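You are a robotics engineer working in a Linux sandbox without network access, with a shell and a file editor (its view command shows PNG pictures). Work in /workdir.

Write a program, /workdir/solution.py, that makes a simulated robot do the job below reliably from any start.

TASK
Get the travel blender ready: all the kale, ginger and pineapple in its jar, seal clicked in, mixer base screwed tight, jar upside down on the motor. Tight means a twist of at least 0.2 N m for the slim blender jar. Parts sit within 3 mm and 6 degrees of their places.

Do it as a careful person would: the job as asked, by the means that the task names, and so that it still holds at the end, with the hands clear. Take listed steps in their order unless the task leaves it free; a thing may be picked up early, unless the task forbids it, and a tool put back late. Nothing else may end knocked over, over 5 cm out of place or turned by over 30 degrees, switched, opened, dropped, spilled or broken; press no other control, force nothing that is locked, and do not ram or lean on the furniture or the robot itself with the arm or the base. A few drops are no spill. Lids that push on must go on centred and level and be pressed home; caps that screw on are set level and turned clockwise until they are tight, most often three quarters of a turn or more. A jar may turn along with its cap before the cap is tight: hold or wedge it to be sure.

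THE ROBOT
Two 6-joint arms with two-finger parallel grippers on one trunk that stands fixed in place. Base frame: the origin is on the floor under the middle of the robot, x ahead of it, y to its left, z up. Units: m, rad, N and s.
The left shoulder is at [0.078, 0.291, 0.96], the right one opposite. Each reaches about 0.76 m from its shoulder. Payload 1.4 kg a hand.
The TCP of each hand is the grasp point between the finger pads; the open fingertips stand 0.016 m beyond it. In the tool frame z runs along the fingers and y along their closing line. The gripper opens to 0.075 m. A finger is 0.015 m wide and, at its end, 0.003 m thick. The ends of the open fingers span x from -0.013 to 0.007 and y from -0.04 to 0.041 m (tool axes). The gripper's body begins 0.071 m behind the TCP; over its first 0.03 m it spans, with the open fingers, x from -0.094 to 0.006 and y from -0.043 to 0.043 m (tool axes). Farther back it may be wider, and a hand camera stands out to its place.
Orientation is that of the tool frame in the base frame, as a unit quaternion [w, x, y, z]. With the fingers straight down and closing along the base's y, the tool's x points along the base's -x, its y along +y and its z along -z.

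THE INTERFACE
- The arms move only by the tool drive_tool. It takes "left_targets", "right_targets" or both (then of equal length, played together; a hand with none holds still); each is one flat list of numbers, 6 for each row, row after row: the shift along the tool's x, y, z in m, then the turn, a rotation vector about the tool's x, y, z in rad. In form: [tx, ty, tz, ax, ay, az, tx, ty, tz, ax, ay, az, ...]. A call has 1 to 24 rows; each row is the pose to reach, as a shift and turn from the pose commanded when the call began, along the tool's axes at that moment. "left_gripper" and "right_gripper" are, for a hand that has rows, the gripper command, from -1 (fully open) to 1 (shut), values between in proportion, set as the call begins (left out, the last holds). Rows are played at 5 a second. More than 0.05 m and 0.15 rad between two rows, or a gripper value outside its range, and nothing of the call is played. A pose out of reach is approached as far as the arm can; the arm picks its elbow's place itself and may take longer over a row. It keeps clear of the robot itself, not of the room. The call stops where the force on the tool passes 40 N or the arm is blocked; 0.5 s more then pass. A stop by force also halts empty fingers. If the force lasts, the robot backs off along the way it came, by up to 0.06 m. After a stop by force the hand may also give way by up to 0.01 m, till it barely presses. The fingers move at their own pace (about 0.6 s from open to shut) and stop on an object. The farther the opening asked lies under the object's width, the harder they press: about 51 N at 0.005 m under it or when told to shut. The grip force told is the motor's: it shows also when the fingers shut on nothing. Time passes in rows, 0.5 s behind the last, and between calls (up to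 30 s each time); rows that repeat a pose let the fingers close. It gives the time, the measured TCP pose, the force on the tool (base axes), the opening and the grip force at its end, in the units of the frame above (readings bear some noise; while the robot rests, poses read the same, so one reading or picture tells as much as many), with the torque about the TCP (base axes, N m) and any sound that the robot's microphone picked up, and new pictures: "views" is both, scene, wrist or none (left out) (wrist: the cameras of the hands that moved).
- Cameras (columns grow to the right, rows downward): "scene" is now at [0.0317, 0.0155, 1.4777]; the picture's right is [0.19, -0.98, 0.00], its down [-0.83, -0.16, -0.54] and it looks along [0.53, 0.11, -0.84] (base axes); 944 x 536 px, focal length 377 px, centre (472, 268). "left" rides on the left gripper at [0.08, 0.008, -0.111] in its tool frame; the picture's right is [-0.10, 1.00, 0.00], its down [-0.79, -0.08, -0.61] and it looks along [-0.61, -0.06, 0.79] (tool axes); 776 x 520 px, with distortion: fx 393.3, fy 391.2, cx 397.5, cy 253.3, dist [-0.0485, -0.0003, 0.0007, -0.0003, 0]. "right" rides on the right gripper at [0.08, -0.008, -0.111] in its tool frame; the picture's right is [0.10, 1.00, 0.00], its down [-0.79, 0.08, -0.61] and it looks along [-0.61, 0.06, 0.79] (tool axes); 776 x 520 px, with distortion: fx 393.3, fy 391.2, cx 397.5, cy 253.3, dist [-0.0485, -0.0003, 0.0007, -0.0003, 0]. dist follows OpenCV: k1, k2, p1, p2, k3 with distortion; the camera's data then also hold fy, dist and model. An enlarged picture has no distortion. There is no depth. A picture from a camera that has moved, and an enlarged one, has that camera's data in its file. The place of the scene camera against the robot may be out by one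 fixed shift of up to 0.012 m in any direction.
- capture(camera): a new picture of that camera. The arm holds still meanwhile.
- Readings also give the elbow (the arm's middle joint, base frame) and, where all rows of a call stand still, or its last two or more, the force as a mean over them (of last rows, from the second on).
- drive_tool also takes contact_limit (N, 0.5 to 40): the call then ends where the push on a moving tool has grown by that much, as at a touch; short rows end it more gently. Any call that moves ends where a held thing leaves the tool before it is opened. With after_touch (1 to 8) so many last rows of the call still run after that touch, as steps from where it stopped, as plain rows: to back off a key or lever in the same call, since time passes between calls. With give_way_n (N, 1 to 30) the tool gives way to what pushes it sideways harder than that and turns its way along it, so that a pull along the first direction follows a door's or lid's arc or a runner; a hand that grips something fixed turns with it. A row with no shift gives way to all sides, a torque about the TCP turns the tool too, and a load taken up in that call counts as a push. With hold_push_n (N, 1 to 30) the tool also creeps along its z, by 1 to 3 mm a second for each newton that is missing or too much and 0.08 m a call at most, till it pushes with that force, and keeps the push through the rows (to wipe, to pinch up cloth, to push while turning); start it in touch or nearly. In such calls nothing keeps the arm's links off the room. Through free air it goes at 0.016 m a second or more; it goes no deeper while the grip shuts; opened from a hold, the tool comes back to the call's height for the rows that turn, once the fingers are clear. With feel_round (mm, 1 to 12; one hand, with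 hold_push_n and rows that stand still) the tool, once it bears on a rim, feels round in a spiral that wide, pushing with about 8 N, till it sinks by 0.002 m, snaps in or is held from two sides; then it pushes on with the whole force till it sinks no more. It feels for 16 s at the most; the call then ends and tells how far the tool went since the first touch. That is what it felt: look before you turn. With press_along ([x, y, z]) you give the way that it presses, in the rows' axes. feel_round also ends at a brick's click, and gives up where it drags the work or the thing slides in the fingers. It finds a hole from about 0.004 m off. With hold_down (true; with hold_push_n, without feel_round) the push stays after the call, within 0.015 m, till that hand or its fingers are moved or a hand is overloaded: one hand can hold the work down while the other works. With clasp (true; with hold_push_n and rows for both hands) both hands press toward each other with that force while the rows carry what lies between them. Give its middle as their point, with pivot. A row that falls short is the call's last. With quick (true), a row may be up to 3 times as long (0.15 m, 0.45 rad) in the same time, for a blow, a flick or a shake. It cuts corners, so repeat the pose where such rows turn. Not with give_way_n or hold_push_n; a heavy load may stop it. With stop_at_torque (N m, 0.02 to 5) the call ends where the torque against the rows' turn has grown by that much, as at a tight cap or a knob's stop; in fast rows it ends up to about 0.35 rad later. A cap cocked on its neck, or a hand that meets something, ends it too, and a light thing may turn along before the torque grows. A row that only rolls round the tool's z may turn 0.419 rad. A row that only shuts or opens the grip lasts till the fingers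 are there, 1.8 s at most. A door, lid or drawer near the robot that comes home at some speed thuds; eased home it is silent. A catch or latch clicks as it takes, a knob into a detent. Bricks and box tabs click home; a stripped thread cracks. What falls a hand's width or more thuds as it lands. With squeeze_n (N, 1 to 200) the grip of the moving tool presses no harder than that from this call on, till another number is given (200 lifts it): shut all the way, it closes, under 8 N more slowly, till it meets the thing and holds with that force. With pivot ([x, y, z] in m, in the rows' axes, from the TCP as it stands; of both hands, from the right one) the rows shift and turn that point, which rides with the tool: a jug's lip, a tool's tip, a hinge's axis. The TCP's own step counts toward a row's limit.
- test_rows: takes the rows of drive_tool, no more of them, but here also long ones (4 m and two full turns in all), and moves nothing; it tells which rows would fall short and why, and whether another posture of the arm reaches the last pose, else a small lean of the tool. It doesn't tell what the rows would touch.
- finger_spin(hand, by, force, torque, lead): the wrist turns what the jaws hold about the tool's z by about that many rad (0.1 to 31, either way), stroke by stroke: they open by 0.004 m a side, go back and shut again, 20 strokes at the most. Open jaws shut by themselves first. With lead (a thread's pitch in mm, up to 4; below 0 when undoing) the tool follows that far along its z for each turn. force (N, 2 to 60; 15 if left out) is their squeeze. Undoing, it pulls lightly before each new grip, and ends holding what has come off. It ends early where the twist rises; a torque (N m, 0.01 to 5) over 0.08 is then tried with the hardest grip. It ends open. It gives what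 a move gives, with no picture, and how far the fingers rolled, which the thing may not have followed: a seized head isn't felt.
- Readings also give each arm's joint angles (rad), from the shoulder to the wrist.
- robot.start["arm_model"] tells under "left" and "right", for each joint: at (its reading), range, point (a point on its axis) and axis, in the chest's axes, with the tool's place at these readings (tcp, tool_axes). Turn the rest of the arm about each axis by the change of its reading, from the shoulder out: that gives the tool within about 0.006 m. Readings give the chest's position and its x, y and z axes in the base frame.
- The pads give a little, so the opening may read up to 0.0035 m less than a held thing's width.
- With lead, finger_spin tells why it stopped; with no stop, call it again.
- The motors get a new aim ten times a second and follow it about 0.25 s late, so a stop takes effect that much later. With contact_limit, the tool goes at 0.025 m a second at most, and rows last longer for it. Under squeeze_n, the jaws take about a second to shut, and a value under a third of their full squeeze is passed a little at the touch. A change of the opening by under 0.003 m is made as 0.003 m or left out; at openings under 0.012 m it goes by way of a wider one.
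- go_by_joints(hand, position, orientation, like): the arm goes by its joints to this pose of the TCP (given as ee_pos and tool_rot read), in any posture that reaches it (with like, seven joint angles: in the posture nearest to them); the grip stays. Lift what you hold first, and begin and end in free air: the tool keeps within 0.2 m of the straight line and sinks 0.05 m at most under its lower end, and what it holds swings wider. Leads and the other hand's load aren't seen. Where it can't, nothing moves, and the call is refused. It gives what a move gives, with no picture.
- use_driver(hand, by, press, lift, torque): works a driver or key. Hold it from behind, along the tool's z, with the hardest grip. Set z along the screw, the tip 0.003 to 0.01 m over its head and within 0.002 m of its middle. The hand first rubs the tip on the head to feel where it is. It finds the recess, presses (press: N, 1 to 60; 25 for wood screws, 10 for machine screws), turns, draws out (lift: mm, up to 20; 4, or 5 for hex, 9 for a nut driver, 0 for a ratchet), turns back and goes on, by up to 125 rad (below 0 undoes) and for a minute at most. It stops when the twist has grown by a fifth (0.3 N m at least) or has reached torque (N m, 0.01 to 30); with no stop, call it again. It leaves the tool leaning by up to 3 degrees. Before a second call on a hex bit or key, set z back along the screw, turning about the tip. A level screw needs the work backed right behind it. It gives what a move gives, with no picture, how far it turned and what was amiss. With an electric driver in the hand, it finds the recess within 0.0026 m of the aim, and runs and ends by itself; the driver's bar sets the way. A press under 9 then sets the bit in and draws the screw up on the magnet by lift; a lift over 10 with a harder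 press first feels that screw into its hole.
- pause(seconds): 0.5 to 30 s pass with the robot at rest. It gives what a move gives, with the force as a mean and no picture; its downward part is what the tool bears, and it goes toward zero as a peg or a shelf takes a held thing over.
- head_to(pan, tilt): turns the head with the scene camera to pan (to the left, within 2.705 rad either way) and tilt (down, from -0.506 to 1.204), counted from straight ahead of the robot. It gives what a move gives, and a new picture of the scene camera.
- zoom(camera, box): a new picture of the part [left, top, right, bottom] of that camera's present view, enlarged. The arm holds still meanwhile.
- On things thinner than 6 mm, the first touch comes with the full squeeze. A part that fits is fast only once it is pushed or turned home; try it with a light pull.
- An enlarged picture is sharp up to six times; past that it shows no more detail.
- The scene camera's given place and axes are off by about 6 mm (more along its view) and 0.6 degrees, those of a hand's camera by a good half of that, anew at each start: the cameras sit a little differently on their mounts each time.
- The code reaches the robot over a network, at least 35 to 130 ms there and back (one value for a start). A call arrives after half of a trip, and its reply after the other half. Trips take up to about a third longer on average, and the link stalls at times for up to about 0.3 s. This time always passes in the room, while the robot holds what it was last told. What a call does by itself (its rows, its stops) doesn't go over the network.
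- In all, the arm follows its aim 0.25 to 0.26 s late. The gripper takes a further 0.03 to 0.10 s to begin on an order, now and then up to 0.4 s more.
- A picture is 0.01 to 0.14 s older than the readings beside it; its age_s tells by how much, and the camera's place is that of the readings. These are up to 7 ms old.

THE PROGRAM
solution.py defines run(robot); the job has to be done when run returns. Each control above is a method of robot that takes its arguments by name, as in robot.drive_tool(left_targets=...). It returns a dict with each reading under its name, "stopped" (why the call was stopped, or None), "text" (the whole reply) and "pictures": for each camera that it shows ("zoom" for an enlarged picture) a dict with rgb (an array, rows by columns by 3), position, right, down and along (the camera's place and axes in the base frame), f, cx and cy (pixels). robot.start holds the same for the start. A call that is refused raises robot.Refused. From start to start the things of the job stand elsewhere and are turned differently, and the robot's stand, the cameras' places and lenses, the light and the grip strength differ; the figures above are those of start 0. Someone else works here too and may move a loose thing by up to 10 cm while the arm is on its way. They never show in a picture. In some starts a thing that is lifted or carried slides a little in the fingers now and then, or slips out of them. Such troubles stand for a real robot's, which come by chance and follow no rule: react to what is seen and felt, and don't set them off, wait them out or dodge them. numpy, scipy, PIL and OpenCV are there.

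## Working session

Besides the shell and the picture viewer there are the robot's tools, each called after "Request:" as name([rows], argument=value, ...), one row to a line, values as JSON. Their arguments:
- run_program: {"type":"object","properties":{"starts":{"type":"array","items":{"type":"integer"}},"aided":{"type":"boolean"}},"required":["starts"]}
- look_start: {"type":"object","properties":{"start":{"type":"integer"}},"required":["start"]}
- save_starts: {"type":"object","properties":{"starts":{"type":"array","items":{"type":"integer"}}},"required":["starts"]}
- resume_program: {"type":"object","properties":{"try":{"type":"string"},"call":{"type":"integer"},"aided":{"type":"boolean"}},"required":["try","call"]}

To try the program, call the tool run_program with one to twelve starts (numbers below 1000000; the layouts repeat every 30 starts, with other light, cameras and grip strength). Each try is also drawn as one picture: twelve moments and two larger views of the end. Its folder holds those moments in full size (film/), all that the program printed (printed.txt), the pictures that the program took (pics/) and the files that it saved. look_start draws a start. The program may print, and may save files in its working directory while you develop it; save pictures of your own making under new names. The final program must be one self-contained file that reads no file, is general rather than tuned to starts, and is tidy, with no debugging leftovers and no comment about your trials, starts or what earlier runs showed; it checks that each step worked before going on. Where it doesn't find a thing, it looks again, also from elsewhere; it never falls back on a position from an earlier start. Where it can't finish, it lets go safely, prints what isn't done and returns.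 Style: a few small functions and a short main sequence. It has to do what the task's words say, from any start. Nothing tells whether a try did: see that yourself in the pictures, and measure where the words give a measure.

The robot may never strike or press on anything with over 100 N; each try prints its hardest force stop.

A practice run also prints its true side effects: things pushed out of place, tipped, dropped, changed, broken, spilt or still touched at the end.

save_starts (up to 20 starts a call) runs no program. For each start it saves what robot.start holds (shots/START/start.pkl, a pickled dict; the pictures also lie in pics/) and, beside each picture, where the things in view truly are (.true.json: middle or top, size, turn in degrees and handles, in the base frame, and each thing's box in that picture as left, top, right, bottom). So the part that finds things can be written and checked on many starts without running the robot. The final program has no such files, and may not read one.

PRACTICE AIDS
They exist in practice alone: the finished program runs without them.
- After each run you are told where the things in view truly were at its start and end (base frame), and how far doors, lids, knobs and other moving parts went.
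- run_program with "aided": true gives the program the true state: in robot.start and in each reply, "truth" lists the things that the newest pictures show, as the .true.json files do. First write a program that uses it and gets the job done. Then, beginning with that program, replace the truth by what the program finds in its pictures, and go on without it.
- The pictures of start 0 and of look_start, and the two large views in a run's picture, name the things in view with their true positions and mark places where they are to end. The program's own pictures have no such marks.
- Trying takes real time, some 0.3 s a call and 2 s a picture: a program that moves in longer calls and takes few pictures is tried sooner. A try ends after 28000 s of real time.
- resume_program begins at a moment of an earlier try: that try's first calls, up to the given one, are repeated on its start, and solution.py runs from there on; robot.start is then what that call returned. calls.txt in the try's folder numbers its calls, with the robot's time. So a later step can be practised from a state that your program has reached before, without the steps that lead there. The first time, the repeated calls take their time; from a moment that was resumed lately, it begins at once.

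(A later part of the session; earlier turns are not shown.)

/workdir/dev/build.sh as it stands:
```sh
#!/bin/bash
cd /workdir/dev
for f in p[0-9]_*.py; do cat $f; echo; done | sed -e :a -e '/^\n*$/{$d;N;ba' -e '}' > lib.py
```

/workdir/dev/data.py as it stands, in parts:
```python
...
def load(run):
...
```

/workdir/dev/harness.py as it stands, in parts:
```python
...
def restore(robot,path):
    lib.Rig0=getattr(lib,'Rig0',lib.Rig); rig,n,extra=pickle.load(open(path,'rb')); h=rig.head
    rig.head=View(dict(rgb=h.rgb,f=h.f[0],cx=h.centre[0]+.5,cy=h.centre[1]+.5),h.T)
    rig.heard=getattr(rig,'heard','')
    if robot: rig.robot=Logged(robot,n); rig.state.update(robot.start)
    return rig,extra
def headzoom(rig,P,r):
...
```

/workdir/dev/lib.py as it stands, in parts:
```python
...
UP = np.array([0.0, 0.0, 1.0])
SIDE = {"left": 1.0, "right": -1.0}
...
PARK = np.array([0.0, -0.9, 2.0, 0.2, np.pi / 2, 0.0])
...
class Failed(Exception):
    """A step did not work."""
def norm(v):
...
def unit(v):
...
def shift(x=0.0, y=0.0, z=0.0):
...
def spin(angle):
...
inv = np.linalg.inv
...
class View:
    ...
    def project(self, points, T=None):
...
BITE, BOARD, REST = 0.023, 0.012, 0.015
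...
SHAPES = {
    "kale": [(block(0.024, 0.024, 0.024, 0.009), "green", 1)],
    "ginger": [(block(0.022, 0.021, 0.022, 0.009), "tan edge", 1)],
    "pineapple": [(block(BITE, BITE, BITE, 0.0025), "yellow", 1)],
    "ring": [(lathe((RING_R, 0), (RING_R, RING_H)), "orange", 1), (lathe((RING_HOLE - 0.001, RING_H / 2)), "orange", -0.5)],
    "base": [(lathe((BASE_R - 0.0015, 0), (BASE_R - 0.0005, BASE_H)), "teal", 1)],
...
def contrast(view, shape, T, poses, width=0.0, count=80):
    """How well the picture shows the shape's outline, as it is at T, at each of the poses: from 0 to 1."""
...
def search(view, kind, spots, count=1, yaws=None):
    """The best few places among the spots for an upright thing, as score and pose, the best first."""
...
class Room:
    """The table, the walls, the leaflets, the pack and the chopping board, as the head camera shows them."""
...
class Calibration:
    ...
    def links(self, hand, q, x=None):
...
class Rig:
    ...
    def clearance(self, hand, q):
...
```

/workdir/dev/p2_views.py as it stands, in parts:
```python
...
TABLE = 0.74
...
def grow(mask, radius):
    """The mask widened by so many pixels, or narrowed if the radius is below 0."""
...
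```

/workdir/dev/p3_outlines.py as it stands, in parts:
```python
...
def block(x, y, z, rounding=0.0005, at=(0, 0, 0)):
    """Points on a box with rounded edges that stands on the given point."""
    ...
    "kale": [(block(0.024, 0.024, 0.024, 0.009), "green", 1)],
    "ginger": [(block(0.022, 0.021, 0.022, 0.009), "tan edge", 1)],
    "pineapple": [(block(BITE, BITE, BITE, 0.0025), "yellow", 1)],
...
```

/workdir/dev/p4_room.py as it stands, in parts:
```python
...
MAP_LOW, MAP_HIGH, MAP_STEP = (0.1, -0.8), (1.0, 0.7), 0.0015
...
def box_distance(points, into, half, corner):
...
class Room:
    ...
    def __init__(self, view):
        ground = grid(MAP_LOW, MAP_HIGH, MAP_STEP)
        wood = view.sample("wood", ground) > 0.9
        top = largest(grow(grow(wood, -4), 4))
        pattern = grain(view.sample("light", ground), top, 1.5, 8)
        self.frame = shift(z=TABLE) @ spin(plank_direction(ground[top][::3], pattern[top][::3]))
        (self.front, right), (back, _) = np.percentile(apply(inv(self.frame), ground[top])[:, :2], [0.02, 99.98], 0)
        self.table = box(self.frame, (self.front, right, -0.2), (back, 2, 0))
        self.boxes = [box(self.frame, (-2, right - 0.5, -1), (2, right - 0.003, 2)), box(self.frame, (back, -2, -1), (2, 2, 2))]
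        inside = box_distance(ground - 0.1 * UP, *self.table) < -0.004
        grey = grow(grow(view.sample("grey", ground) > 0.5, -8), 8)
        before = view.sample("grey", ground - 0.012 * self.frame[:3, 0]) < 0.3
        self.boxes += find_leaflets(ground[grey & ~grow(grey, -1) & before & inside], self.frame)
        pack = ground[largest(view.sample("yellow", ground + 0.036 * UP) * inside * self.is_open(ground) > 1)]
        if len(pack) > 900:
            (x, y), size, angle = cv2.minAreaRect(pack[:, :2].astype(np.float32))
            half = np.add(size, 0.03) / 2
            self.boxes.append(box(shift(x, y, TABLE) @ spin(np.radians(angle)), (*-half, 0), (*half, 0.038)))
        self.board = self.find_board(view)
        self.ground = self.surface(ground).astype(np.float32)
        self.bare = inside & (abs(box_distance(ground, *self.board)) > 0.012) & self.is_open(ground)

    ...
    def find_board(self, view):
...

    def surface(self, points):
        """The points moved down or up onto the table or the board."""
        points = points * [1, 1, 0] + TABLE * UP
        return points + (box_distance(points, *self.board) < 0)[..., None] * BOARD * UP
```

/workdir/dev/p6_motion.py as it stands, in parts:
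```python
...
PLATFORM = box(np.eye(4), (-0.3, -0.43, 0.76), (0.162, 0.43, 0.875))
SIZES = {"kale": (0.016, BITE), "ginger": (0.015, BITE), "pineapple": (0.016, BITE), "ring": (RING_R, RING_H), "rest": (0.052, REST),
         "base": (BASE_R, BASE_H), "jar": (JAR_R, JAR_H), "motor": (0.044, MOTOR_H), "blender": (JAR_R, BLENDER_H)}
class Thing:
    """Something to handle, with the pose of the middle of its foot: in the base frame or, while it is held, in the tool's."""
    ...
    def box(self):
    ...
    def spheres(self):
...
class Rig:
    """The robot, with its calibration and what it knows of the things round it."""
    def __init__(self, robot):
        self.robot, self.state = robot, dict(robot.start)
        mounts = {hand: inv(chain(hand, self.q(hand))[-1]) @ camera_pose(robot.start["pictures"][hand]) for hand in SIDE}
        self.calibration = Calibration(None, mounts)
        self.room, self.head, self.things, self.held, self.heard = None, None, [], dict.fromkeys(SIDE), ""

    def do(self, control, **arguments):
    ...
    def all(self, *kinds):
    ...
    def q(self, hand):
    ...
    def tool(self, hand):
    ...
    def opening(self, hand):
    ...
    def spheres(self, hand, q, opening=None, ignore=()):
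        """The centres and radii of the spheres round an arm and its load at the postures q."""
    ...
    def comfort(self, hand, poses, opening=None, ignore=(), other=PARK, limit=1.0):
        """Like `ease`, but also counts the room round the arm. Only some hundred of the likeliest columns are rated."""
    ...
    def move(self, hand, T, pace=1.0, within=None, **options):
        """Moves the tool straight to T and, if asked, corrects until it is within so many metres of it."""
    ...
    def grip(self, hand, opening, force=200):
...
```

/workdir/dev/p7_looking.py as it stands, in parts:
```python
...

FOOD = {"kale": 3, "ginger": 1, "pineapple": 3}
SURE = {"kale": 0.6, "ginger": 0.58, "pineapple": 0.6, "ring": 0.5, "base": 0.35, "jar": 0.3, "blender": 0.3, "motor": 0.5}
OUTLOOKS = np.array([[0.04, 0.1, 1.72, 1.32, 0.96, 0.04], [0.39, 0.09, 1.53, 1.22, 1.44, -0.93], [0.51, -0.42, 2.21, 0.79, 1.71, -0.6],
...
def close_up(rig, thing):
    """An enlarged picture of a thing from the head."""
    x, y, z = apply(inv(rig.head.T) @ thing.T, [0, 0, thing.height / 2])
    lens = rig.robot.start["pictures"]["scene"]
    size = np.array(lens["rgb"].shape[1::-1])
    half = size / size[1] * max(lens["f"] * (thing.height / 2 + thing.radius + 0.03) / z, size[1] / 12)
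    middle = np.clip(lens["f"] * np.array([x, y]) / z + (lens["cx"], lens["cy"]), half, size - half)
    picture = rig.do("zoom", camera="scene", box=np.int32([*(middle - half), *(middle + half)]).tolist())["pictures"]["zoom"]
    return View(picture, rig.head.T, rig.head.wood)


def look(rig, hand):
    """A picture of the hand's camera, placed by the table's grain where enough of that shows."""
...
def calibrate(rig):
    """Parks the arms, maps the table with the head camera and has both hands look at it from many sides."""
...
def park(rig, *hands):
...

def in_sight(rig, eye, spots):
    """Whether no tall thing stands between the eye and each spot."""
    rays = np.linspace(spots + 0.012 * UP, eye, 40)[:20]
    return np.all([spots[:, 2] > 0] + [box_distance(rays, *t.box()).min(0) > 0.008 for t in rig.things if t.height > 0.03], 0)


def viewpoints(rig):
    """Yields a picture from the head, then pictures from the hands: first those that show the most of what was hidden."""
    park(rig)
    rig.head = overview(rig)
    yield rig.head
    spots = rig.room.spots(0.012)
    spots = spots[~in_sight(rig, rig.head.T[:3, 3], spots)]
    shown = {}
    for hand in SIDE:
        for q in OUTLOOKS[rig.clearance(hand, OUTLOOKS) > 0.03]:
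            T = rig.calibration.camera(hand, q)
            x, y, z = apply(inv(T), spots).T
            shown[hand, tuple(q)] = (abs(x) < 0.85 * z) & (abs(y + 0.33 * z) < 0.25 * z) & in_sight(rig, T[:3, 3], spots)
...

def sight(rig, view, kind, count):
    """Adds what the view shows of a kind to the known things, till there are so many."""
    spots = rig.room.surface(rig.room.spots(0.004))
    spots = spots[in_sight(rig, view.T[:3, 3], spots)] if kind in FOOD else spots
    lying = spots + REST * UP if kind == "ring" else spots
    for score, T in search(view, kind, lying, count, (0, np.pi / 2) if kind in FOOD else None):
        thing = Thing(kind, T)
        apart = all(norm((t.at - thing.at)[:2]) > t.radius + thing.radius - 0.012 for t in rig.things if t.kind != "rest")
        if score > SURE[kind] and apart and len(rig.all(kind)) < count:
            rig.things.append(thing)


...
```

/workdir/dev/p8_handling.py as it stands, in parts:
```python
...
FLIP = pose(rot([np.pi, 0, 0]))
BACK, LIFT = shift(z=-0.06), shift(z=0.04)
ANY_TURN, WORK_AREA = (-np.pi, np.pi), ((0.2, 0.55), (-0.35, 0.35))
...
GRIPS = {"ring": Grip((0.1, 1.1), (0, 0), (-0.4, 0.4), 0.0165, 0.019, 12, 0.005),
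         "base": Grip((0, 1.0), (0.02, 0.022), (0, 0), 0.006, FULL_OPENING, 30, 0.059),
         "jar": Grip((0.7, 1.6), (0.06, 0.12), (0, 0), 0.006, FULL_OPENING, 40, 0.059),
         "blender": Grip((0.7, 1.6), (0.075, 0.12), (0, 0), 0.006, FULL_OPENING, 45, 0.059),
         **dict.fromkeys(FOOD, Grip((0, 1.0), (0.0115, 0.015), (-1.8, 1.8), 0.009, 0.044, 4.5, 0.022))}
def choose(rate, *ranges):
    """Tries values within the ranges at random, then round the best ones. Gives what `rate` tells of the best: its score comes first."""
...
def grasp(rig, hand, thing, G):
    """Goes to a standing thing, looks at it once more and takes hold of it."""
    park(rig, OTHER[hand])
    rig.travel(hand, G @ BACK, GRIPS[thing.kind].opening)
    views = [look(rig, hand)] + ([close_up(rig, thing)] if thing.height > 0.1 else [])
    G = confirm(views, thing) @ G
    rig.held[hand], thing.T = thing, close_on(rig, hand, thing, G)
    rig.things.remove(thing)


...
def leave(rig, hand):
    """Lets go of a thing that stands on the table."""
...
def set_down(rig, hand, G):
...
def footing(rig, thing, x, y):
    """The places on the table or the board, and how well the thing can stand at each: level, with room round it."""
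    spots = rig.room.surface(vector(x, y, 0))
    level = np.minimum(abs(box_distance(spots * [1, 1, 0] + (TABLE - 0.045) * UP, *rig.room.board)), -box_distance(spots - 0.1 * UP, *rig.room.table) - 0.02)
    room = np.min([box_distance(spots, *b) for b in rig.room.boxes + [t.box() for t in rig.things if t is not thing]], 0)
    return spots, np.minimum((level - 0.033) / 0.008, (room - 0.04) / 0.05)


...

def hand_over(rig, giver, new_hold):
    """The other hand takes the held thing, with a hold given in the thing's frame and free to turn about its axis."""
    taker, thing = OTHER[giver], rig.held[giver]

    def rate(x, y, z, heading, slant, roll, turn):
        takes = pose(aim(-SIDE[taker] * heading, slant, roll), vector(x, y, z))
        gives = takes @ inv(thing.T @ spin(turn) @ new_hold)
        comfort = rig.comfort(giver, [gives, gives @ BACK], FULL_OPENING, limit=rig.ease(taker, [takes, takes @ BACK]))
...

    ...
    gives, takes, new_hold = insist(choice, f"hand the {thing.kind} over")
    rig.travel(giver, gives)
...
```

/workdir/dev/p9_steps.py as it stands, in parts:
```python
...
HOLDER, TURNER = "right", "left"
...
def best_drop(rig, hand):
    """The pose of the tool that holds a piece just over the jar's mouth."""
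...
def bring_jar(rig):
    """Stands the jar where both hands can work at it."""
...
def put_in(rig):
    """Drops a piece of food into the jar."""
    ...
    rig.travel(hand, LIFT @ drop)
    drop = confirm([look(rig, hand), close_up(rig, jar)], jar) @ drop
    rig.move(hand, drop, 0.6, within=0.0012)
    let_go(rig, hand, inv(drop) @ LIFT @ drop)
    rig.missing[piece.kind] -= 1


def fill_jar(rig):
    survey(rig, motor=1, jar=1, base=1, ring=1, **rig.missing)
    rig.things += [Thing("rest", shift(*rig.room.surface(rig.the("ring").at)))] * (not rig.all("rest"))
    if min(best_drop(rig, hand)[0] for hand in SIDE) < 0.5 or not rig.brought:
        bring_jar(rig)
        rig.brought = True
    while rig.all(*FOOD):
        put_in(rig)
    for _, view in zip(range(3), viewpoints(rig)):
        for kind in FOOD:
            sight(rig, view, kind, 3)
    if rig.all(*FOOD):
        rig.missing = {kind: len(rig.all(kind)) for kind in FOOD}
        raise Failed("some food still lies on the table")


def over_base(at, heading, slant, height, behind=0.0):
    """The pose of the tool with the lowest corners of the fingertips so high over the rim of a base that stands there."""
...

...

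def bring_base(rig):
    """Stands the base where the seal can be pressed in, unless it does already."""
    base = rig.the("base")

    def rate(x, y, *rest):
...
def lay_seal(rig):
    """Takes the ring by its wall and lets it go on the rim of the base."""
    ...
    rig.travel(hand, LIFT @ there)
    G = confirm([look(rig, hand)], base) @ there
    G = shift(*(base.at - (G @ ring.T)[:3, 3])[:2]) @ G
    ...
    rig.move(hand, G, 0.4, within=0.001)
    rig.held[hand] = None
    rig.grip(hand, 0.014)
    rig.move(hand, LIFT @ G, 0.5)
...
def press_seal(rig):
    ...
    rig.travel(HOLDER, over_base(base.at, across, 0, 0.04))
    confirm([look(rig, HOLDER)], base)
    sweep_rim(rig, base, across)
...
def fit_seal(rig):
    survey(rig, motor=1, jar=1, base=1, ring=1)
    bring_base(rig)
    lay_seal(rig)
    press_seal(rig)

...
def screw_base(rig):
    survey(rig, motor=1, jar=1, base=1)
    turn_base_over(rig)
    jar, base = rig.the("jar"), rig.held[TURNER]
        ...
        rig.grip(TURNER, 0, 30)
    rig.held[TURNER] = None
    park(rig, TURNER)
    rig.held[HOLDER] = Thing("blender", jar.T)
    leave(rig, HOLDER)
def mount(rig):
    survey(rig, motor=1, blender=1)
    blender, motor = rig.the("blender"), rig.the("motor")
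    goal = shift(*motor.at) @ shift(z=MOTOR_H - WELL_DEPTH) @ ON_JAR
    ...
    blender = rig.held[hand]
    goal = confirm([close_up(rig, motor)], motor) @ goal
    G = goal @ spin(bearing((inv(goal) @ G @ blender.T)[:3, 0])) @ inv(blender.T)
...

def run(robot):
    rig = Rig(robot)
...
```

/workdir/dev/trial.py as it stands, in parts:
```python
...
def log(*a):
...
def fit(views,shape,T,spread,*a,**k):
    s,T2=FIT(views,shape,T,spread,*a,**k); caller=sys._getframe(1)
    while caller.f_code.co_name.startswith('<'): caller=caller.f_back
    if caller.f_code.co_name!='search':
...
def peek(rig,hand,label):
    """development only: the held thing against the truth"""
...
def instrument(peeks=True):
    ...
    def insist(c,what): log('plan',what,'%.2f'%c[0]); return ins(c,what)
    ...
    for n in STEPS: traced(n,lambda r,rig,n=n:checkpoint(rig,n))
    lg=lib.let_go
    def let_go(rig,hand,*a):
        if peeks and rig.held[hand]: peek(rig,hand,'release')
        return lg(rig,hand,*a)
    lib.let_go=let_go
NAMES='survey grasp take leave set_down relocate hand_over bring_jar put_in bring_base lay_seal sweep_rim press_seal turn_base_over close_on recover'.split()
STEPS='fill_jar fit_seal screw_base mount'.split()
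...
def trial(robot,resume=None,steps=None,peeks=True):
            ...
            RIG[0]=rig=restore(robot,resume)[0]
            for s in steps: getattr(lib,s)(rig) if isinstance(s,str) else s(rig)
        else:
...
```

View /workdir/pics/a.png

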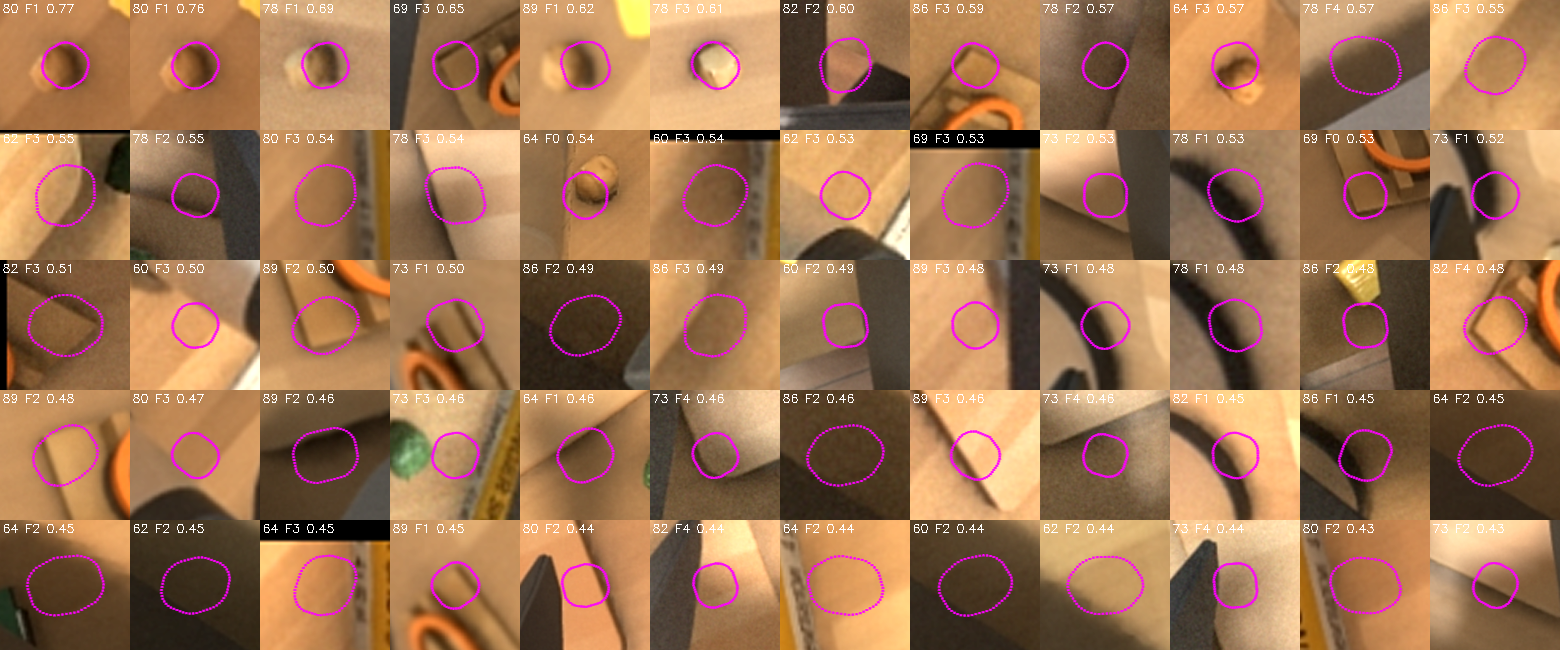

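```bash
cd /workdir/runs && grep -h "fit ginger\|in hand ginger" 033*/log.txt; grep -h "fit kale\|fit pine" 033*/log.txt | head -30; cd ../dev; python3 layouts.py | cut -c1-260 | head -32
```

```text
[141 206s]      fit ginger 0.85 moved [0.  0.  7.1 3.8 2.4 0. ] err [-1.  1.  1.]
[151 217s]    in hand ginger err [-0.  0. -1.] open 0.0225 3.6
[123 195s]      fit ginger 0.81 moved [ 0.   0.  -1.3 -0.  -0.9  0. ] err [-1.  0.  1.]
[129 203s]    in hand ginger err [ 0. -1.  1.] open 0.0208 6.9
[135 210s]    in hand ginger err [-0. -1. -0.] open 0.0208 6.7
[170 239s]      fit ginger 0.74 moved [ 0.   0.   8.6  3.1 -0.   0. ] err [-2.  0.  1.]
[178 247s]    in hand ginger err [-0. -1.  2.] open 0.023 2.9
[184 254s]    in hand ginger err [3. 0. 3.] open 0.023 3.7
[164 232s]      fit ginger 0.45 moved [ 0.   0.  -4.9  0.7 -3.1  0. ] err [ -33. -226.    1.]
[ 70 112s]      fit kale 0.85 moved [ 0.   0.   2.7 -0.9 -0.1  0. ] err [ 1. -1.  0.]
[ 88 136s]      fit pineapple 0.89 moved [ 0.   0.  -0.6  0.4 -0.5  0. ] err [0. 1. 0.]
[107 162s]      fit pineapple 0.83 moved [ 0.   0.   3.2 -0.6  0.2  0. ] err [-0.  1.  0.]
[125 182s]      fit kale 0.79 moved [ 0.   0.  -3.1  0.4 -1.6  0. ] err [ 1. -2.  0.]
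[ 71 126s]      fit pineapple 0.74 moved [ 0.   0.   1.7 -0.8  2.2  0. ] err [-0.  1.  0.]
[ 85 145s]      fit kale 0.87 moved [ 0.   0.   4.4  0.3 -0.5  0. ] err [-0. -2.  0.]
[106 173s]      fit pineapple 0.76 moved [ 0.   0.  -2.  -0.3  0.5  0. ] err [ 0. -0.  0.]
[140 221s]      fit kale 0.86 moved [ 0.   0.  -3.8 -0.   0.1  0. ] err [-0. -2.  0.]
[158 246s]      fit kale 0.87 moved [ 0.   0.  -9.1  1.1 -1.5  0. ] err [ 2. -1.  0.]
[179 275s]      fit pineapple 0.74 moved [ 0.   0.  -1.5 -2.   2.2  0. ] err [-3.  2.  0.]
[ 70 117s]      fit pineapple 0.86 moved [0.  0.  1.6 0.  0.1 0. ] err [1. 0. 0.]
[ 90 140s]      fit kale 0.83 moved [ 0.   0.  -0.4  0.2 -0.1  0. ] err [-0. -0.  0.]
[109 162s]      fit pineapple 0.76 moved [ 0.   0.  -0.4 -0.8 -0.6  0. ] err [ 0. -1.  0.]
[129 184s]      fit pineapple 0.70 moved [ 0.   0.  -3.9  0.5 -1.   0. ] err [ 1. -1.  0.]
[151 214s]      fit kale 0.85 moved [ 0.   0.  -6.5  0.5  0.9  0. ] err [ 2. -0.  0.]
[188 258s]      fit kale 0.75 moved [ 0.   0.  -1.6 -0.8 -1.6  0. ] err [-1. -2.  0.]
[ 73 121s]      fit pineapple 0.65 moved [ 0.   0.   6.  -0.8  1.7  0. ] err [0. 2. 0.]
[ 91 142s]      fit kale 0.86 moved [ 0.   0.  -4.9 -0.   0.6  0. ] err [2. 1. 0.]
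[110 164s]      fit pineapple 0.92 moved [ 0.   0.   0.4 -0.7  1.8  0. ] err [-1.  1.  0.]
[128 187s]      fit kale 0.86 moved [ 0.   0.  -2.1 -0.1 -1.1  0. ] err [ 0. -1.  0.]
[145 205s]      fit kale 0.74 moved [ 0.   0.  -5.1  0.2 -1.3  0. ] err [ 1. -1.  0.]
 0 jar 0.68  0.04 (L0.67 R0.71) mix 0.50 -0.09 (L0.59 R0.49) sea 0.71 -0.10 (L0.77 R0.68) mot 0.55  0.14 (L0.51 R0.66) boa 0.34  0.22 food 7 far 0.47
 1 jar 0.61  0.02 (L0.61 R0.64) mix 0.48 -0.11 (L0.58 R0.46) sea 0.73 -0.06 (L0.76 R0.72) mot 0.55  0.14 (L0.51 R0.66) boa 0.34  0.22 food 7 far 0.50
 2 jar 0.60  0.06 (L0.59 R0.64) mix 0.40  0.12 (L0.39 R0.54) sea 0.53 -0.09 (L0.61 R0.52) mot 0.51  0.17 (L0.47 R0.65) boa 0.30  0.26 food 7 far 0.60
 3 jar 0.58  0.06 (L0.57 R0.63) mix 0.49  0.01 (L0.52 R0.53) sea 0.68 -0.02 (L0.70 R0.68) mot 0.55  0.21 (L0.50 R0.71) boa 0.34  0.27 food 7 far 0.44
 4 jar 0.64 -0.02 (L0.66 R0.64) mix 0.54 -0.16 (L0.66 R0.50) sea 0.73 -0.18 (L0.82 R0.68) mot 0.55  0.07 (L0.54 R0.61) boa 0.34  0.15 food 7 far 0.67
 5 jar 0.65 -0.01 (L0.67 R0.66) mix 0.55 -0.03 (L0.59 R0.56) sea 0.57 -0.16 (L0.69 R0.53) mot 0.55  0.14 (L0.51 R0.66) boa 0.35  0.21 food 6 far 0.48
 6 jar 0.59  0.01 (L0.60 R0.61) mix 0.31 -0.04 (L0.42 R0.36) sea 0.58 -0.21 (L0.73 R0.53) mot 0.51  0.10 (L0.49 R0.61) boa 0.30  0.18 food 7 far 0.54
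 7 jar 0.64  0.02 (L0.64 R0.66) mix 0.31  0.06 (L0.35 R0.44) sea 0.72 -0.12 (L0.78 R0.68) mot 0.55  0.14 (L0.51 R0.66) boa 0.34  0.22 food 7 far 0.52
 8 jar 0.61  0.21 (L0.56 R0.75) mix 0.50  0.32 (L0.44 R0.76) sea 0.69 -0.05 (L0.72 R0.68) mot 0.51  0.17 (L0.47 R0.65) boa 0.31  0.24 food 7 far 0.55
 9 jar 0.65  0.14 (L0.61 R0.73) mix 0.51  0.04 (L0.52 R0.57) sea 0.65 -0.08 (L0.70 R0.63) mot 0.55  0.21 (L0.50 R0.71) boa 0.33  0.29 food 7 far 0.43
10 jar 0.53  0.05 (L0.53 R0.58) mix 0.43 -0.05 (L0.51 R0.45) sea 0.63 -0.06 (L0.68 R0.62) mot 0.48  0.14 (L0.45 R0.60) boa 0.27  0.22 food 7 far 0.57
11 jar 0.73 -0.05 (L0.75 R0.71) mix 0.57 -0.15 (L0.68 R0.53) sea 0.59 -0.29 (L0.80 R0.53) mot 0.58  0.03 (L0.59 R0.62) boa 0.33  0.12 food 7 far 0.52
12 jar 0.68  0.01 (L0.68 R0.69) mix 0.51 -0.16 (L0.64 R0.47) sea 0.65 -0.09 (L0.70 R0.62) mot 0.55  0.07 (L0.54 R0.61) boa 0.34  0.15 food 7 far 0.48
13 jar 0.57 -0.41 (L0.87 R0.52) mix 0.34 -0.39 (L0.74 R0.29) sea 0.50 -0.54 (L0.95 R0.50) mot 0.54 -0.24 (L0.72 R0.48) boa 0.45 -0.04 food 7 far 0.59
14 jar 0.68  0.14 (L0.65 R0.76) mix 0.48 -0.05 (L0.54 R0.49) sea 0.68  0.00 (L0.68 R0.69) mot 0.55  0.21 (L0.50 R0.71) boa 0.33  0.27 food 7 far 0.54
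15 jar 0.65  0.09 (L0.62 R0.70) mix 0.50  0.02 (L0.52 R0.55) sea 0.62 -0.10 (L0.69 R0.59) mot 0.51  0.17 (L0.47 R0.65) boa 0.30  0.25 food 7 far 0.58
16 jar 0.55 -0.00 (L0.57 R0.57) mix 0.54 -0.22 (L0.70 R0.48) sea 0.64 -0.06 (L0.69 R0.63) mot 0.51  0.10 (L0.49 R0.61) boa 0.30  0.18 food 7 far 0.49
17 jar 0.66  0.01 (L0.66 R0.67) mix 0.41 -0.07 (L0.51 R0.42) sea 0.65 -0.15 (L0.75 R0.61) mot 0.55  0.14 (L0.51 R0.66) boa 0.33  0.26 food 7 far 0.54
18 jar 0.37 -0.53 (L0.89 R0.39) mix 0.55 -0.58 (L1.01 R0.57) seal --------------------- mot 0.43 -0.39 (L0.79 R0.39) boa 0.33 -0.14 food 6 far 0.46
19 jar 0.71 -0.07 (L0.75 R0.69) mix 0.51 -0.10 (L0.61 R0.49) sea 0.67 -0.23 (L0.81 R0.61) mot 0.62  0.07 (L0.61 R0.67) boa 0.41  0.15 food 7 far 0.53
20 jar 0.66 -0.05 (L0.70 R0.65) mix 0.70 -0.27 (L0.86 R0.64) sea 0.58 -0.22 (L0.74 R0.53) mot 0.55  0.07 (L0.54 R0.61) boa 0.31  0.18 food 7 far 0.48
21 jar 0.66 -0.01 (L0.67 R0.67) mix 0.49 -0.14 (L0.62 R0.46) sea 0.73 -0.12 (L0.79 R0.69) mot 0.55  0.07 (L0.54 R0.61) boa 0.34  0.15 food 7 far 0.53
22 jar 0.52 -0.23 (L0.70 R0.47) mix 0.37 -0.23 (L0.61 R0.32) sea 0.44 -0.40 (L0.80 R0.39) motor --------------------- board --------------------- food 7 far 0.53
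23 jar 0.66  0.12 (L0.62 R0.73) mix 0.47 -0.09 (L0.57 R0.46) sea 0.56  0.04 (L0.57 R0.61) mot 0.51  0.17 (L0.47 R0.65) boa 0.30  0.26 food 7 far 0.46
24 jar 0.57 -0.06 (L0.63 R0.56) mix 0.26  0.02 (L0.34 R0.38) sea 0.55 -0.18 (L0.69 R0.50) mot 0.51  0.10 (L0.49 R0.61) boa 0.31  0.16 food 7 far 0.62
25 jar 0.61  0.06 (L0.60 R0.66) mix 0.47 -0.01 (L0.51 R0.50) sea 0.68 -0.07 (L0.72 R0.66) mot 0.55  0.14 (L0.51 R0.66) boa 0.34  0.22 food 7 far 0.44
26 jar 0.57  0.05 (L0.57 R0.62) mix 0.69  0.15 (L0.65 R0.77) sea 0.64 -0.07 (L0.69 R0.62) mot 0.51  0.17 (L0.47 R0.65) boa 0.30  0.26 food 7 far 0.42
27 jar 0.68  0.05 (L0.67 R0.71) mix 0.36  0.01 (L0.42 R0.43) sea 0.60 -0.18 (L0.72 R0.56) mot 0.55  0.14 (L0.51 R0.66) boa 0.34  0.22 food 7 far 0.51
28 jar 0.63  0.02 (L0.64 R0.65) mix 0.52 -0.23 (L0.70 R0.46) sea 0.57 -0.14 (L0.67 R0.53) mot 0.51  0.10 (L0.49 R0.61) boa 0.32  0.19 food 7 far 0.44
29 jar 0.65 -0.02 (L0.67 R0.65) mix 0.21  0.08 (L0.26 R0.41) sea 0.62 -0.19 (L0.74 R0.57) mot 0.51  0.10 (L0.49 R0.61) boa 0.30  0.18 food 7 far 0.45
```

```bash
cd /workdir/dev && cat fake.py && cat ../runs/033_start100/log.txt | tail -32 | cut -c1-220; tail -25 ../runs/033_start100/printed.txt | cut -c1-300
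```

```text
"""kinematic dry run of the planning"""
from harness import *
import glob,traceback
class Fake:
    def __init__(s,rig): s.rig=rig; s.n=0; s.t=0; s.start={}; s.low=[]
    def drive_tool(s,**k):
        rig=s.rig; h='left' if 'left_targets' in k else 'right'; r=np.reshape(k[h+'_targets'],(-1,6)); s.n+=1; s.t+=0.2*len(r)+0.65
        assert len(r)<=24
        P=pose(rot(r[:,3:]),r[:,:3]); d=norm(offset(P,np.r_[np.eye(4)[None],P[:-1]]).reshape(-1,2,3)); assert (d<[0.15,0.05]).all(),d
        q,m=joints(h,chain(h,rig.q(h))[-1]@P[-1]); out={h+'_joint angles':np.insert(q,2,0),'stopped':None}
        if h+'_gripper' in k:
            o=(1-k[h+'_gripper'])/2*0.075; out[h+'_opening']=o if o>0 else {4.5:0.022,12:0.005}.get(k.get('squeeze_n'),0.059)
        if 'hold_push_n' in k: out['heard']='snap'
        if 'stop_at_torque' in k:
            s.strokes=getattr(s,'strokes',0)+1
            if s.strokes>4: out.update({'stopped':'torque',h+'_joint angles':rig.state[h+'_joint angles']})
        return out
def dry(run,steps=None,verbose=False):
    rig,e=restore(None,run+'/cal.pkl'); rig.robot=Fake(rig); log=[]
    lib.look=lib.close_up=lambda *a:None
    lib.confirm=lambda v,t:np.eye(4)
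    def viewpoints(rig): park(rig); return []
    lib.viewpoints=viewpoints
    def survey(rig,**w): park(rig)
    lib.survey=survey
    def insist(c,what):
        log.append('%s %.2f'%(what,c[0])); return INSIST(c,what)
    lib.insist=insist
    t=time.process_time()
    for step in steps or (fill_jar,fit_seal,screw_base,mount):
        try: step(rig)
        except Failed as e: log.append('FAILED %s: %s'%(step.__name__,e)); log.append(str([f.name for f in traceback.extract_tb(e.__traceback__)][1:])); break
        if step is fill_jar: log.append('jar at %s'%rig.the('jar').at.round(2))
        if step is fit_seal: log.append('base at %s'%rig.the('base').at.round(2))
    food=[float(l.split()[-1].strip('!')) for l in log if l.startswith(('take the food','reach over the jar'))]
    print(int(run.split('start')[1])%30,'cpu %.0f t %.0f'%(time.process_time()-t,rig.robot.t),'food %.2f |'%min(food+[9]),' | '.join(l.replace('the ','') for l in log if not l.startswith(('take the food','reach over the jar'))),flush=True)
    return rig
INSIST=lib.insist
CALS={int(r.split('start')[1].split('/')[0])%30:r[:-8] for r in sorted(glob.glob('/workdir/runs/*/cal.pkl')) if int(r.split('/')[3][:3])>=32}
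if __name__=='__main__':
    lib.print=lambda *a:None
    for k in [int(a) for a in sys.argv[1:]] or sorted(CALS): dry(CALS[k])
[141 206s]      close_on right ginger@[ 0.492 -0.016  0.74 ] T[ 0.492 -0.017  0.762] z[-0.01  0.18 -0.98] 
[151 217s]    in hand ginger err [-0.  0. -1.] open 0.0225 3.6
[152 217s]      [152] drive_tool {} -> stopped in row 10 (right hand): the held thing left the tool; the commanded pose is now the measured one heard: thud | stopped in row 10 (right hand): the held thing left the tool; 
[152 220s]      ! put_in call 152 the right arm was stopped: stopped in row 10 (right hand): the held thing left the tool; the commanded pose is now the measured one
[152 220s]  Traceback (most recent call last):
  File "/workdir/dev/trial.py", line 82, in trial
    lib.Rig=make; R.__qualname__='Rig0'; lib.Rig0=R; lib.run(Logged(robot))
                                                     ~~~~~~~^^^^^^^^^^^^^^^
  File "/workdir/dev/lib.py", line 1265, in run
    step(rig)
    ~~~~^^^^^
  File "/workdir/dev/trial.py", line 20, in g
    try: r=f(*a,**k)
           ~^^^^^^^^
  File "/workdir/dev/lib.py", line 1092, in fill_jar
    put_in(rig)
    ~~~~~~^^^^^
  File "/workdir/dev/trial.py", line 20, in g
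    try: r=f(*a,**k)
           ~^^^^^^^^
  File "/workdir/dev/lib.py", line 1078, in put_in
    rig.travel(hand, LIFT @ drop)
    ~~~~~~~~~~^^^^^^^^^^^^^^^^^^^
  File "/workdir/dev/lib.py", line 708, in travel
    self.follow(hand, self.route(hand, goal if goal.ndim == 1 else self.calibration.joints(hand, goal)[0]))
    ~~~~~~~~~~~^^^^^^^^^^^^^^^^^^^^^^^^^^^^^^^^^^^^^^^^^^^^^^^^^^^^^^^^^^^^^^^^^^^^^^^^^^^^^^^^^^^^^^^^^^^^
  File "/workdir/dev/lib.py", line 701, in follow
    raise Failed(f"the {hand} arm was stopped: {reply['stopped']}")
lib.Failed: the right arm was stopped: stopped in row 10 (right hand): the held thing left the tool; the commanded pose is now the measured one

[152 220s]  ENDED Failed('the right arm was stopped: stopped in row 10 (right hand): the held thing left the tool; the commanded pose is now the measured one') ['run', 'fill_jar', 'put_in', 'travel', 'follow']
[152 220s]  cpu 37 rss 368 MB
  ! put_in call 152 the right arm was stopped: stopped in row 10 (right hand): the held thing left the tool; the commanded pose is now the measured one
ENDED Failed('the right arm was stopped: stopped in row 10 (right hand): the held thing left the tool; the commanded pose is now the measured one') ['run', 'fill_jar', 'put_in', 'travel', 'follow']
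cpu 37 rss 368 MB
```

```bash
cd /workdir/dev && python3 - <<'EOF'
import re
def sub(f,a,b,n=1):
    s=open(f).read(); assert s.count(a)>=1,(f,a); open(f,'w').write(s.replace(a,b) if n==0 else s.replace(a,b,n))
sub('p2_views.py','''    "dark":''','''    "tan": lambda light, yellow, red: np.where(grow((abs(yellow) > 0.3) | (abs(red) > 0.17), 2), np.nan, yellow / 0.06),
    "dark":''')
sub('p3_outlines.py','''"ginger": [(block(0.022, 0.021, 0.022, 0.009), "tan edge", 1)],''','''"ginger": [(block(0.022, 0.021, 0.022, 0.009), name, weight) for name, weight in (("tan edge", 1), ("tan", 0.5))],''')
sub('p4_room.py','''        self.board = self.find_board(view)
''','''        self.board = self.find_board(view)
        self.wood_round = cv2.distanceTransform(np.uint8(grow(grow(top, 12), -12)), cv2.DIST_L2, 3) * MAP_STEP
''')
sub('p4_room.py','''    def surface(self, points):''','''    def flat_round(self, points):
        """How far bare, level wood reaches round the points."""
        cells = np.clip(np.int32((points[..., :2] - MAP_LOW) / MAP_STEP), 0, np.subtract(self.wood_round.shape, 1))
        points = points * [1, 1, 0] + (TABLE - 0.045) * UP
        edges = abs(box_distance(points, *self.board)), -box_distance(points - 0.055 * UP, *self.table) - 0.02
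        return np.min([*edges, self.wood_round[cells[..., 0], cells[..., 1]]], 0)

    def surface(self, points):''')
sub('p8_handling.py','''    level = np.minimum(abs(box_distance(spots * [1, 1, 0] + (TABLE - 0.045) * UP, *rig.room.board)), -box_distance(spots - 0.1 * UP, *rig.room.table) - 0.02)
''','')
sub('p8_handling.py','(level - 0.033) / 0.008','(rig.room.flat_round(spots) - 0.033) / 0.008')
EOF
cat > t_min.py <<'EOF'
import json,glob,numpy as np
out=[]
for d in sorted(glob.glob('/workdir/shots/*')):
    T={}
    for f in glob.glob(d+'/pics/*.true.json'):
        j=json.load(open(f)); j=j if isinstance(j,list) else j.get('things',j)
        for t in j: T[t['name'],tuple(t['centre'])]=t
    P=lambda k:[np.array(t['centre'][:2]) for t in T.values() if k in t['name'] and 'pack' not in t['name'] and 'mailer' not in t['name']]
    food=P('kale')+P('nub')+P('pineapple')
    out.append([min([np.linalg.norm(a-b) for a in food for b in P(k)]+[1]) for k in ('seal','motor','jar','mixer')])
print(np.sort(out,0)[:6].round(3)); print({t['name'] for t in T.values()})
EOF
python3 t_min.py; ./build.sh; python3 -c "
from harness import *
rig,_=restore(None,'../runs/033_start100/cal.pkl')
for h in SIDE: print(rig.calibration.links(h,PARK)[-1].round(2), rig.clearance(h,PARK[None]))
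"
```

```text
[[0.087 0.079 0.068 0.068]
 [0.104 0.091 0.07  0.072]
 [0.117 0.097 0.07  0.073]
 [0.124 0.097 0.073 0.077]
 [0.135 0.098 0.073 0.08 ]
 [0.147 0.101 0.084 0.08 ]]
{'ginger nub', 'small chopping board', 'travel blender motor', 'ginger shot pack', 'green mailer right outer wall', 'small mixer base', 'leaflet', 'slim blender jar', 'seal ring', 'pineapple cube', 'kale wad', 'green mailer right back ear'}
[[ 0.21  0.05  0.98  0.32]
 [-0.06  1.   -0.04  0.29]
 [-0.98 -0.05  0.22  1.29]
 [ 0.    0.    0.    1.  ]] [0.0941]
[[ 0.22  0.02  0.98  0.32]
 [-0.01  1.   -0.01 -0.3 ]
 [-0.98 -0.01  0.22  1.3 ]
 [ 0.    0.    0.    1.  ]] [0.095]
```

```bash
cd /workdir/dev && python3 - <<'EOF'
def sub(f,a,b,n=1):
    s=open(f).read(); assert s.count(a)>=1,(f,a); open(f,'w').write(s.replace(a,b) if n==0 else s.replace(a,b,n))
def cut(f,a,b,new):
    s=open(f).read(); i=s.index(a); j=s.index(b,i) if b else len(s); open(f,'w').write(s[:i]+new+s[j:])
f='p7_looking.py'
sub(f,'''SURE = {"kale": 0.6, "ginger": 0.58, "pineapple": 0.6,''','''SURE = {"kale": 0.68, "ginger": 0.55, "pineapple": 0.68,''')
sub(f,'''max(lens["f"] * (thing.height / 2 + thing.radius + 0.03) / z, size[1] / 12)''','''lens["f"] * 0.14 / z''')
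cut(f,'def in_sight','def viewpoints','''def in_sight(rig, eye, spots):
    """Whether no tall thing stands between the eye and each spot."""
    rays = np.linspace(spots + 0.012 * UP, eye, 40)[:20]
    return np.all([spots[:, 2] > 0] + [box_distance(rays, *t.box()).min(0) > 0.008 for t in rig.things if t.height > 0.03], 0)


def in_view(rig, view, thing):
    """Whether a picture that was just taken shows nearly all of a thing."""
    points, eye = thing.spheres()[:, :3], view.T[:3, 3]
    rays = np.linspace(points, eye + 0.04 * unit(points - eye), 80)
    gaps = [box_distance(rays, *t.box()) for t in rig.things if t is not thing and t.height > 0.02]
    for centres, radii in (rig.spheres(hand, rig.q(hand)) for hand in SIDE):
        gaps.append((norm(rays[:, :, None] - centres) - radii).min(-1))
    framed = abs(view.project(points) / view.rgb.shape[1::-1] - 0.5).max(1) < 0.46
    return np.mean(framed & (np.min(gaps, (0, 1)) > 0)) > 0.85


''')
cut(f,'def sight',None,'''def measure(view, thing):
    """How sure the view is of a standing thing near its supposed place (1 or more: sure), and its pose by that view."""
    score, T = fit([view], SHAPES[thing.kind], thing.T, [0, 0, 0.15 * (thing.kind in FOOD), 0.003, 0.003, 0])
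    return score / SURE[thing.kind], T


def sight(rig, view, kind, count):
    """Adds what the view shows of a kind to the known things, till there are so many."""
    spots = rig.room.surface(rig.room.spots(0.004))
    spots = spots[in_sight(rig, view.T[:3, 3], spots)] if kind in FOOD else spots
    lying = spots + REST * UP if kind == "ring" else spots
    for score, T in search(view, kind, lying, count + 2 * (kind in FOOD), (0, np.pi / 2) if kind in FOOD else None):
        thing = Thing(kind, T)
        others = [t for t in rig.things + rig.doubted if t.kind != "rest" or kind == "ginger"]
        if score < SURE[kind] or len(rig.all(kind)) >= count or any(norm((t.at - thing.at)[:2]) < t.radius + thing.radius - 0.012 for t in others):
            continue
        if view is rig.head or not in_view(rig, rig.head, thing) or measure(rig.head, thing)[0] > 0.75:
            rig.things.append(thing)
            rig.things += [Thing("rest", shift(*rig.room.surface(thing.at)))] * (kind == "ring" and not rig.all("rest"))


def survey(rig):
    """Finds anew all that should stand on the table."""
    rig.things = rig.all("rest")
    for view in viewpoints(rig):
        for kind, count in rig.expected.items():
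            if len(rig.all(kind)) < count:
                sight(rig, view, kind, count)
        missing = [kind for kind, count in rig.expected.items() if len(rig.all(kind)) < count]
        if not missing:
            return
    rig.doubted = []
    raise Failed(f"the {missing[0]} was not found")


def check_neighbours(rig, views, thing):
    for other in rig.all(*SURE):
        scores = [contrast(view, SHAPES[other.kind], other.T, other.T[None], 0.003)[0] for view in views if other is not thing and in_view(rig, view, other)]
        if scores and max(scores) < 0.4 * SURE[other.kind]:
            raise Failed(f"the {other.kind} has been moved")


def confirm(rig, hand, thing):
    """Measures a standing thing again from close by and gives the correction; fails if it or a neighbour has been moved."""
    views = [look(rig, hand), close_up(rig, thing)]
    check_neighbours(rig, views, thing)
    sure, T = max((measure(view, thing) for view in views[:1 + (thing.height > 0.1)]), key=lambda found: found[0])
    if sure < 0.8:
        rig.doubted += [thing] * (thing.kind in FOOD)
        raise Failed(f"the {thing.kind} is not where it was seen")
    moved, thing.T = shift(*(T[:3, 3] - thing.at)), T
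    return moved

''')
f='p6_motion.py'
sub(f,'''        self.room, self.head, self.things, self.held, self.heard = None, None, [], dict.fromkeys(SIDE), ""
''','''        self.room, self.head, self.wood, self.heard = None, None, {}, ""
        self.things, self.doubted, self.held = [], [], dict.fromkeys(SIDE)
        self.expected = {"motor": 1, "jar": 1, "base": 1, "ring": 1, **FOOD}
''')
sub('p7_looking.py','FOOD = {"kale": 3, "ginger": 1, "pineapple": 3}\n','')
sub(f,'SIZES = {','FOOD = {"kale": 3, "pineapple": 3, "ginger": 1}\nSIZES = {')
f='p8_handling.py'
sub(f,'''    views = [look(rig, hand)] + ([close_up(rig, thing)] if thing.height > 0.1 else [])
    G = confirm(views, thing) @ G
''','''    G = confirm(rig, hand, thing) @ G
''')
sub(f,'def hand_over(','''def put_down(rig, hand):
    """Stands a held thing on a free place, either way up."""
    thing = rig.held[hand]

    def rate(x, y, turn):
        spots, limit = footing(rig, thing, x, y)
        G = shift(*spots.T) @ spin(turn) @ way_up @ inv(thing.T)
        return rig.comfort(hand, [G, G @ BACK, LIFT @ G], GRIPS[thing.kind].opening, [thing], limit=limit), G

    way_up = np.eye(4) if thing.T[2, 2] < 0.2 else shift(z=thing.height) @ FLIP
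    if abs((rig.tool(hand) @ thing.T)[2, 3] - rig.room.surface((rig.tool(hand) @ thing.T)[:3, 3])[2]) < 0.006:
        return leave(rig, hand)
    set_down(rig, hand, *insist(choose(rate, *WORK_AREA, ANY_TURN), f"put the {thing.kind} down"))


def free_hands(rig):
    """Draws the empty hands back from whatever they are near, and puts down what is still held."""
    rig.do("pause", seconds=1)
    for hand in SIDE:
        if rig.held[hand] and rig.opening(hand) < GRIPS[rig.held[hand].kind].width / 2:
            rig.held[hand] = None
        if not rig.held[hand]:
            if rig.clearance(hand, rig.q(hand)) < 0.01:
                rig.grip(hand, rig.opening(hand) + 0.016)
                rig.move(hand, rig.tool(hand) @ shift(z=-0.04), 0.6)
            park(rig, hand)
    for hand in SIDE:
        if rig.held[hand]:
            put_down(rig, hand)


def hand_over(''')
f='p9_steps.py'
sub(f,'''    park(rig)
    confirm([close_up(rig, jar)], jar)
''','''    rig.brought = True
    survey(rig)
''')
sub(f,'confirm([look(rig, hand), close_up(rig, jar)], jar)','confirm(rig, hand, jar)')
sub(f,'rig.missing[piece.kind] -= 1','rig.expected[piece.kind] -= 1')
cut(f,'def fill_jar','def over_base','''def fill_jar(rig):
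    if not rig.brought or min(best_drop(rig, hand)[0] for hand in SIDE) < 0.3:
        bring_jar(rig)
    while rig.all(*FOOD):
        put_in(rig)
    for _, view in zip(range(3), viewpoints(rig)):
        for kind in FOOD:
            sight(rig, view, kind, 3)
    if rig.all(*FOOD):
        raise Failed("some food still lies on the table")


''')
sub(f,'''    for _, view in zip(range(3), viewpoints(rig)):
        for kind in FOOD:
            sight(rig, view, kind, 3)
    if rig.all(*FOOD):
        raise Failed("some food still lies on the table")
''','''    for _, view in zip(range(3), viewpoints(rig)):
        for kind in FOOD:
            sight(rig, view, kind, 3)
    while rig.all(*FOOD):
        put_in(rig)
''')
sub(f,'confirm([look(rig, hand)], base)','confirm(rig, hand, base)')
sub(f,'confirm([look(rig, HOLDER)], base)','confirm(rig, HOLDER, base)',0)
sub(f,'''    rig.held[hand] = None
    rig.grip(hand, 0.014)''','''    rig.held[hand], rig.expected["ring"] = None, 0
    rig.grip(hand, 0.014)''')
sub(f,'''    survey(rig, motor=1, jar=1, base=1, ring=1)
    bring_base(rig)
    lay_seal(rig)
''','''    bring_base(rig)
    if rig.all("ring"):
        lay_seal(rig)
''')
sub(f,'''    survey(rig, motor=1, jar=1, base=1)
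''','')
sub(f,'''    survey(rig, motor=1, blender=1)
''','')
sub(f,'''    rig.held[TURNER] = None
    park(rig, TURNER)''','''    rig.held[TURNER] = None
    rig.expected = {"motor": 1, "blender": 1}
    park(rig, TURNER)''')
sub(f,'confirm([close_up(rig, motor)], motor)','confirm(rig, hand, motor)')
cut(f,'def run(',None,'''def attempt(rig, step):
    """Does a step, beginning anew with free hands and a fresh look whenever something goes wrong."""
    for _ in range(6):
        try:
            free_hands(rig)
            survey(rig)
            return step(rig)
        except Failed as failure:
            print(f"{step.__name__}: {failure}")
    raise Failed("gave up")


def run(robot):
    rig = Rig(robot)
    rig.brought = False
    calibrate(rig)
    for step in (fill_jar, fit_seal, screw_base, mount):
        attempt(rig, step)
''')
# tracing
f='trial.py'
sub(f,"NAMES='survey ","NAMES='survey put_down free_hands ")
sub(f,"""    lg=lib.let_go
    def let_go(rig,hand,*a):
        if peeks and rig.held[hand]: peek(rig,hand,'release')""","""    def check_neighbours(rig,views,thing,f=lib.check_neighbours):
        log('near',' '.join('%s(%s)'%(o.kind[:3],','.join('%.2f'%(contrast(v,SHAPES[o.kind],o.T,o.T[None],0.003)[0]/SURE[o.kind]) if in_view(rig,v,o) else '-' for v in views)) for o in rig.all(*SURE) if o is not thing))
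        return f(rig,views,thing)
    lib.check_neighbours=check_neighbours
    lg=lib.let_go
    def let_go(rig,hand,*a):
        if peeks and rig.held[hand] and rig.held[hand] not in rig.things: peek(rig,hand,'release')""")
sub(f,"while caller.f_code.co_name.startswith('<')","while caller.f_code.co_name.startswith(('<','measure'))")
sub(f,"for s in steps: getattr(lib,s)(rig) if","for s in steps: attempt(rig,getattr(lib,s)) if")
sub('harness.py',"    rig.heard=getattr(rig,'heard','')\n","    rig.heard=getattr(rig,'heard','')\n    if not hasattr(rig,'expected'): rig.expected={'motor':1,'jar':1,'base':1,'ring':1,**FOOD}; rig.doubted=[]; rig.room=Room(rig.head)\n")
f='fake.py'
sub(f,"lib.confirm=lambda v,t:np.eye(4)","lib.confirm=lambda *a:np.eye(4)")
EOF
./dry.sh 0 2 10 11 13 15; cat ../solution.py
```

```text
0 cpu 8 t 351 food 0.91 | stand jar 0.95 | move jar 1.00 | jar at [0.37 0.18 0.75] | stand base 1.00 | move base 1.00 | move ring 0.83 | press seal in 1.00 | base at [ 0.42 -0.03  0.74] | take base 1.00 | hand base over 0.80 | screw base on 0.95 | reach over motor 0.96 | take jar 1.00 | hand blender over 0.90
2 cpu 9 t 348 food 0.86 | stand jar 1.00 | move jar 1.00 | jar at [0.34 0.23 0.75] | stand base 1.00 | move base 1.00 | move ring 0.97 | press seal in 1.00 | base at [0.38 0.01 0.74] | take base 1.00 | hand base over 0.82 | screw base on 0.92 | reach over motor 1.00 | take jar 1.00 | hand blender over 0.93
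10 cpu 10 t 356 food 0.58 | stand jar 0.92 | move jar 1.00 | jar at [0.27 0.18 0.75] | move ring 0.93 | press seal in 1.00 | base at [ 0.43 -0.05  0.74] | take base 1.00 | hand base over 0.82 | screw base on 0.90 | reach over motor 1.00 | take jar 1.00 | hand blender over 0.96
11 cpu 10 t 369 food 0.85 | stand jar 0.66 | move jar 1.00 | jar at [0.36 0.13 0.75] | stand base 1.00 | move base 0.96 | move ring 0.95 | press seal in 1.00 | base at [ 0.43 -0.07  0.74] | take base 1.00 | hand base over 0.86 | screw base on 0.69 | reach over motor 0.90 | take jar 1.00 | hand blender over 0.94
13 cpu 9 t 343 food 0.92 | stand jar 0.83 | move jar 1.00 | jar at [0.38 0.12 0.74] | move ring 0.99 | press seal in 1.00 | base at [ 0.33 -0.39  0.74] | take base 1.00 | hand base over 0.82 | screw base on 0.84 | reach over motor 0.98 | take jar 1.00 | hand blender over 0.92
15 cpu 6 t 118 food -0.01 | stand jar 0.66 | move jar 1.00 | FAILED fill_jar: there is no room to take food | ['fill_jar', 'put_in', 'next_piece', 'insist', 'insist']
import sys; sys.path.insert(0,'/workdir/dev')
from trial import *
def run(robot): trial(robot)
```

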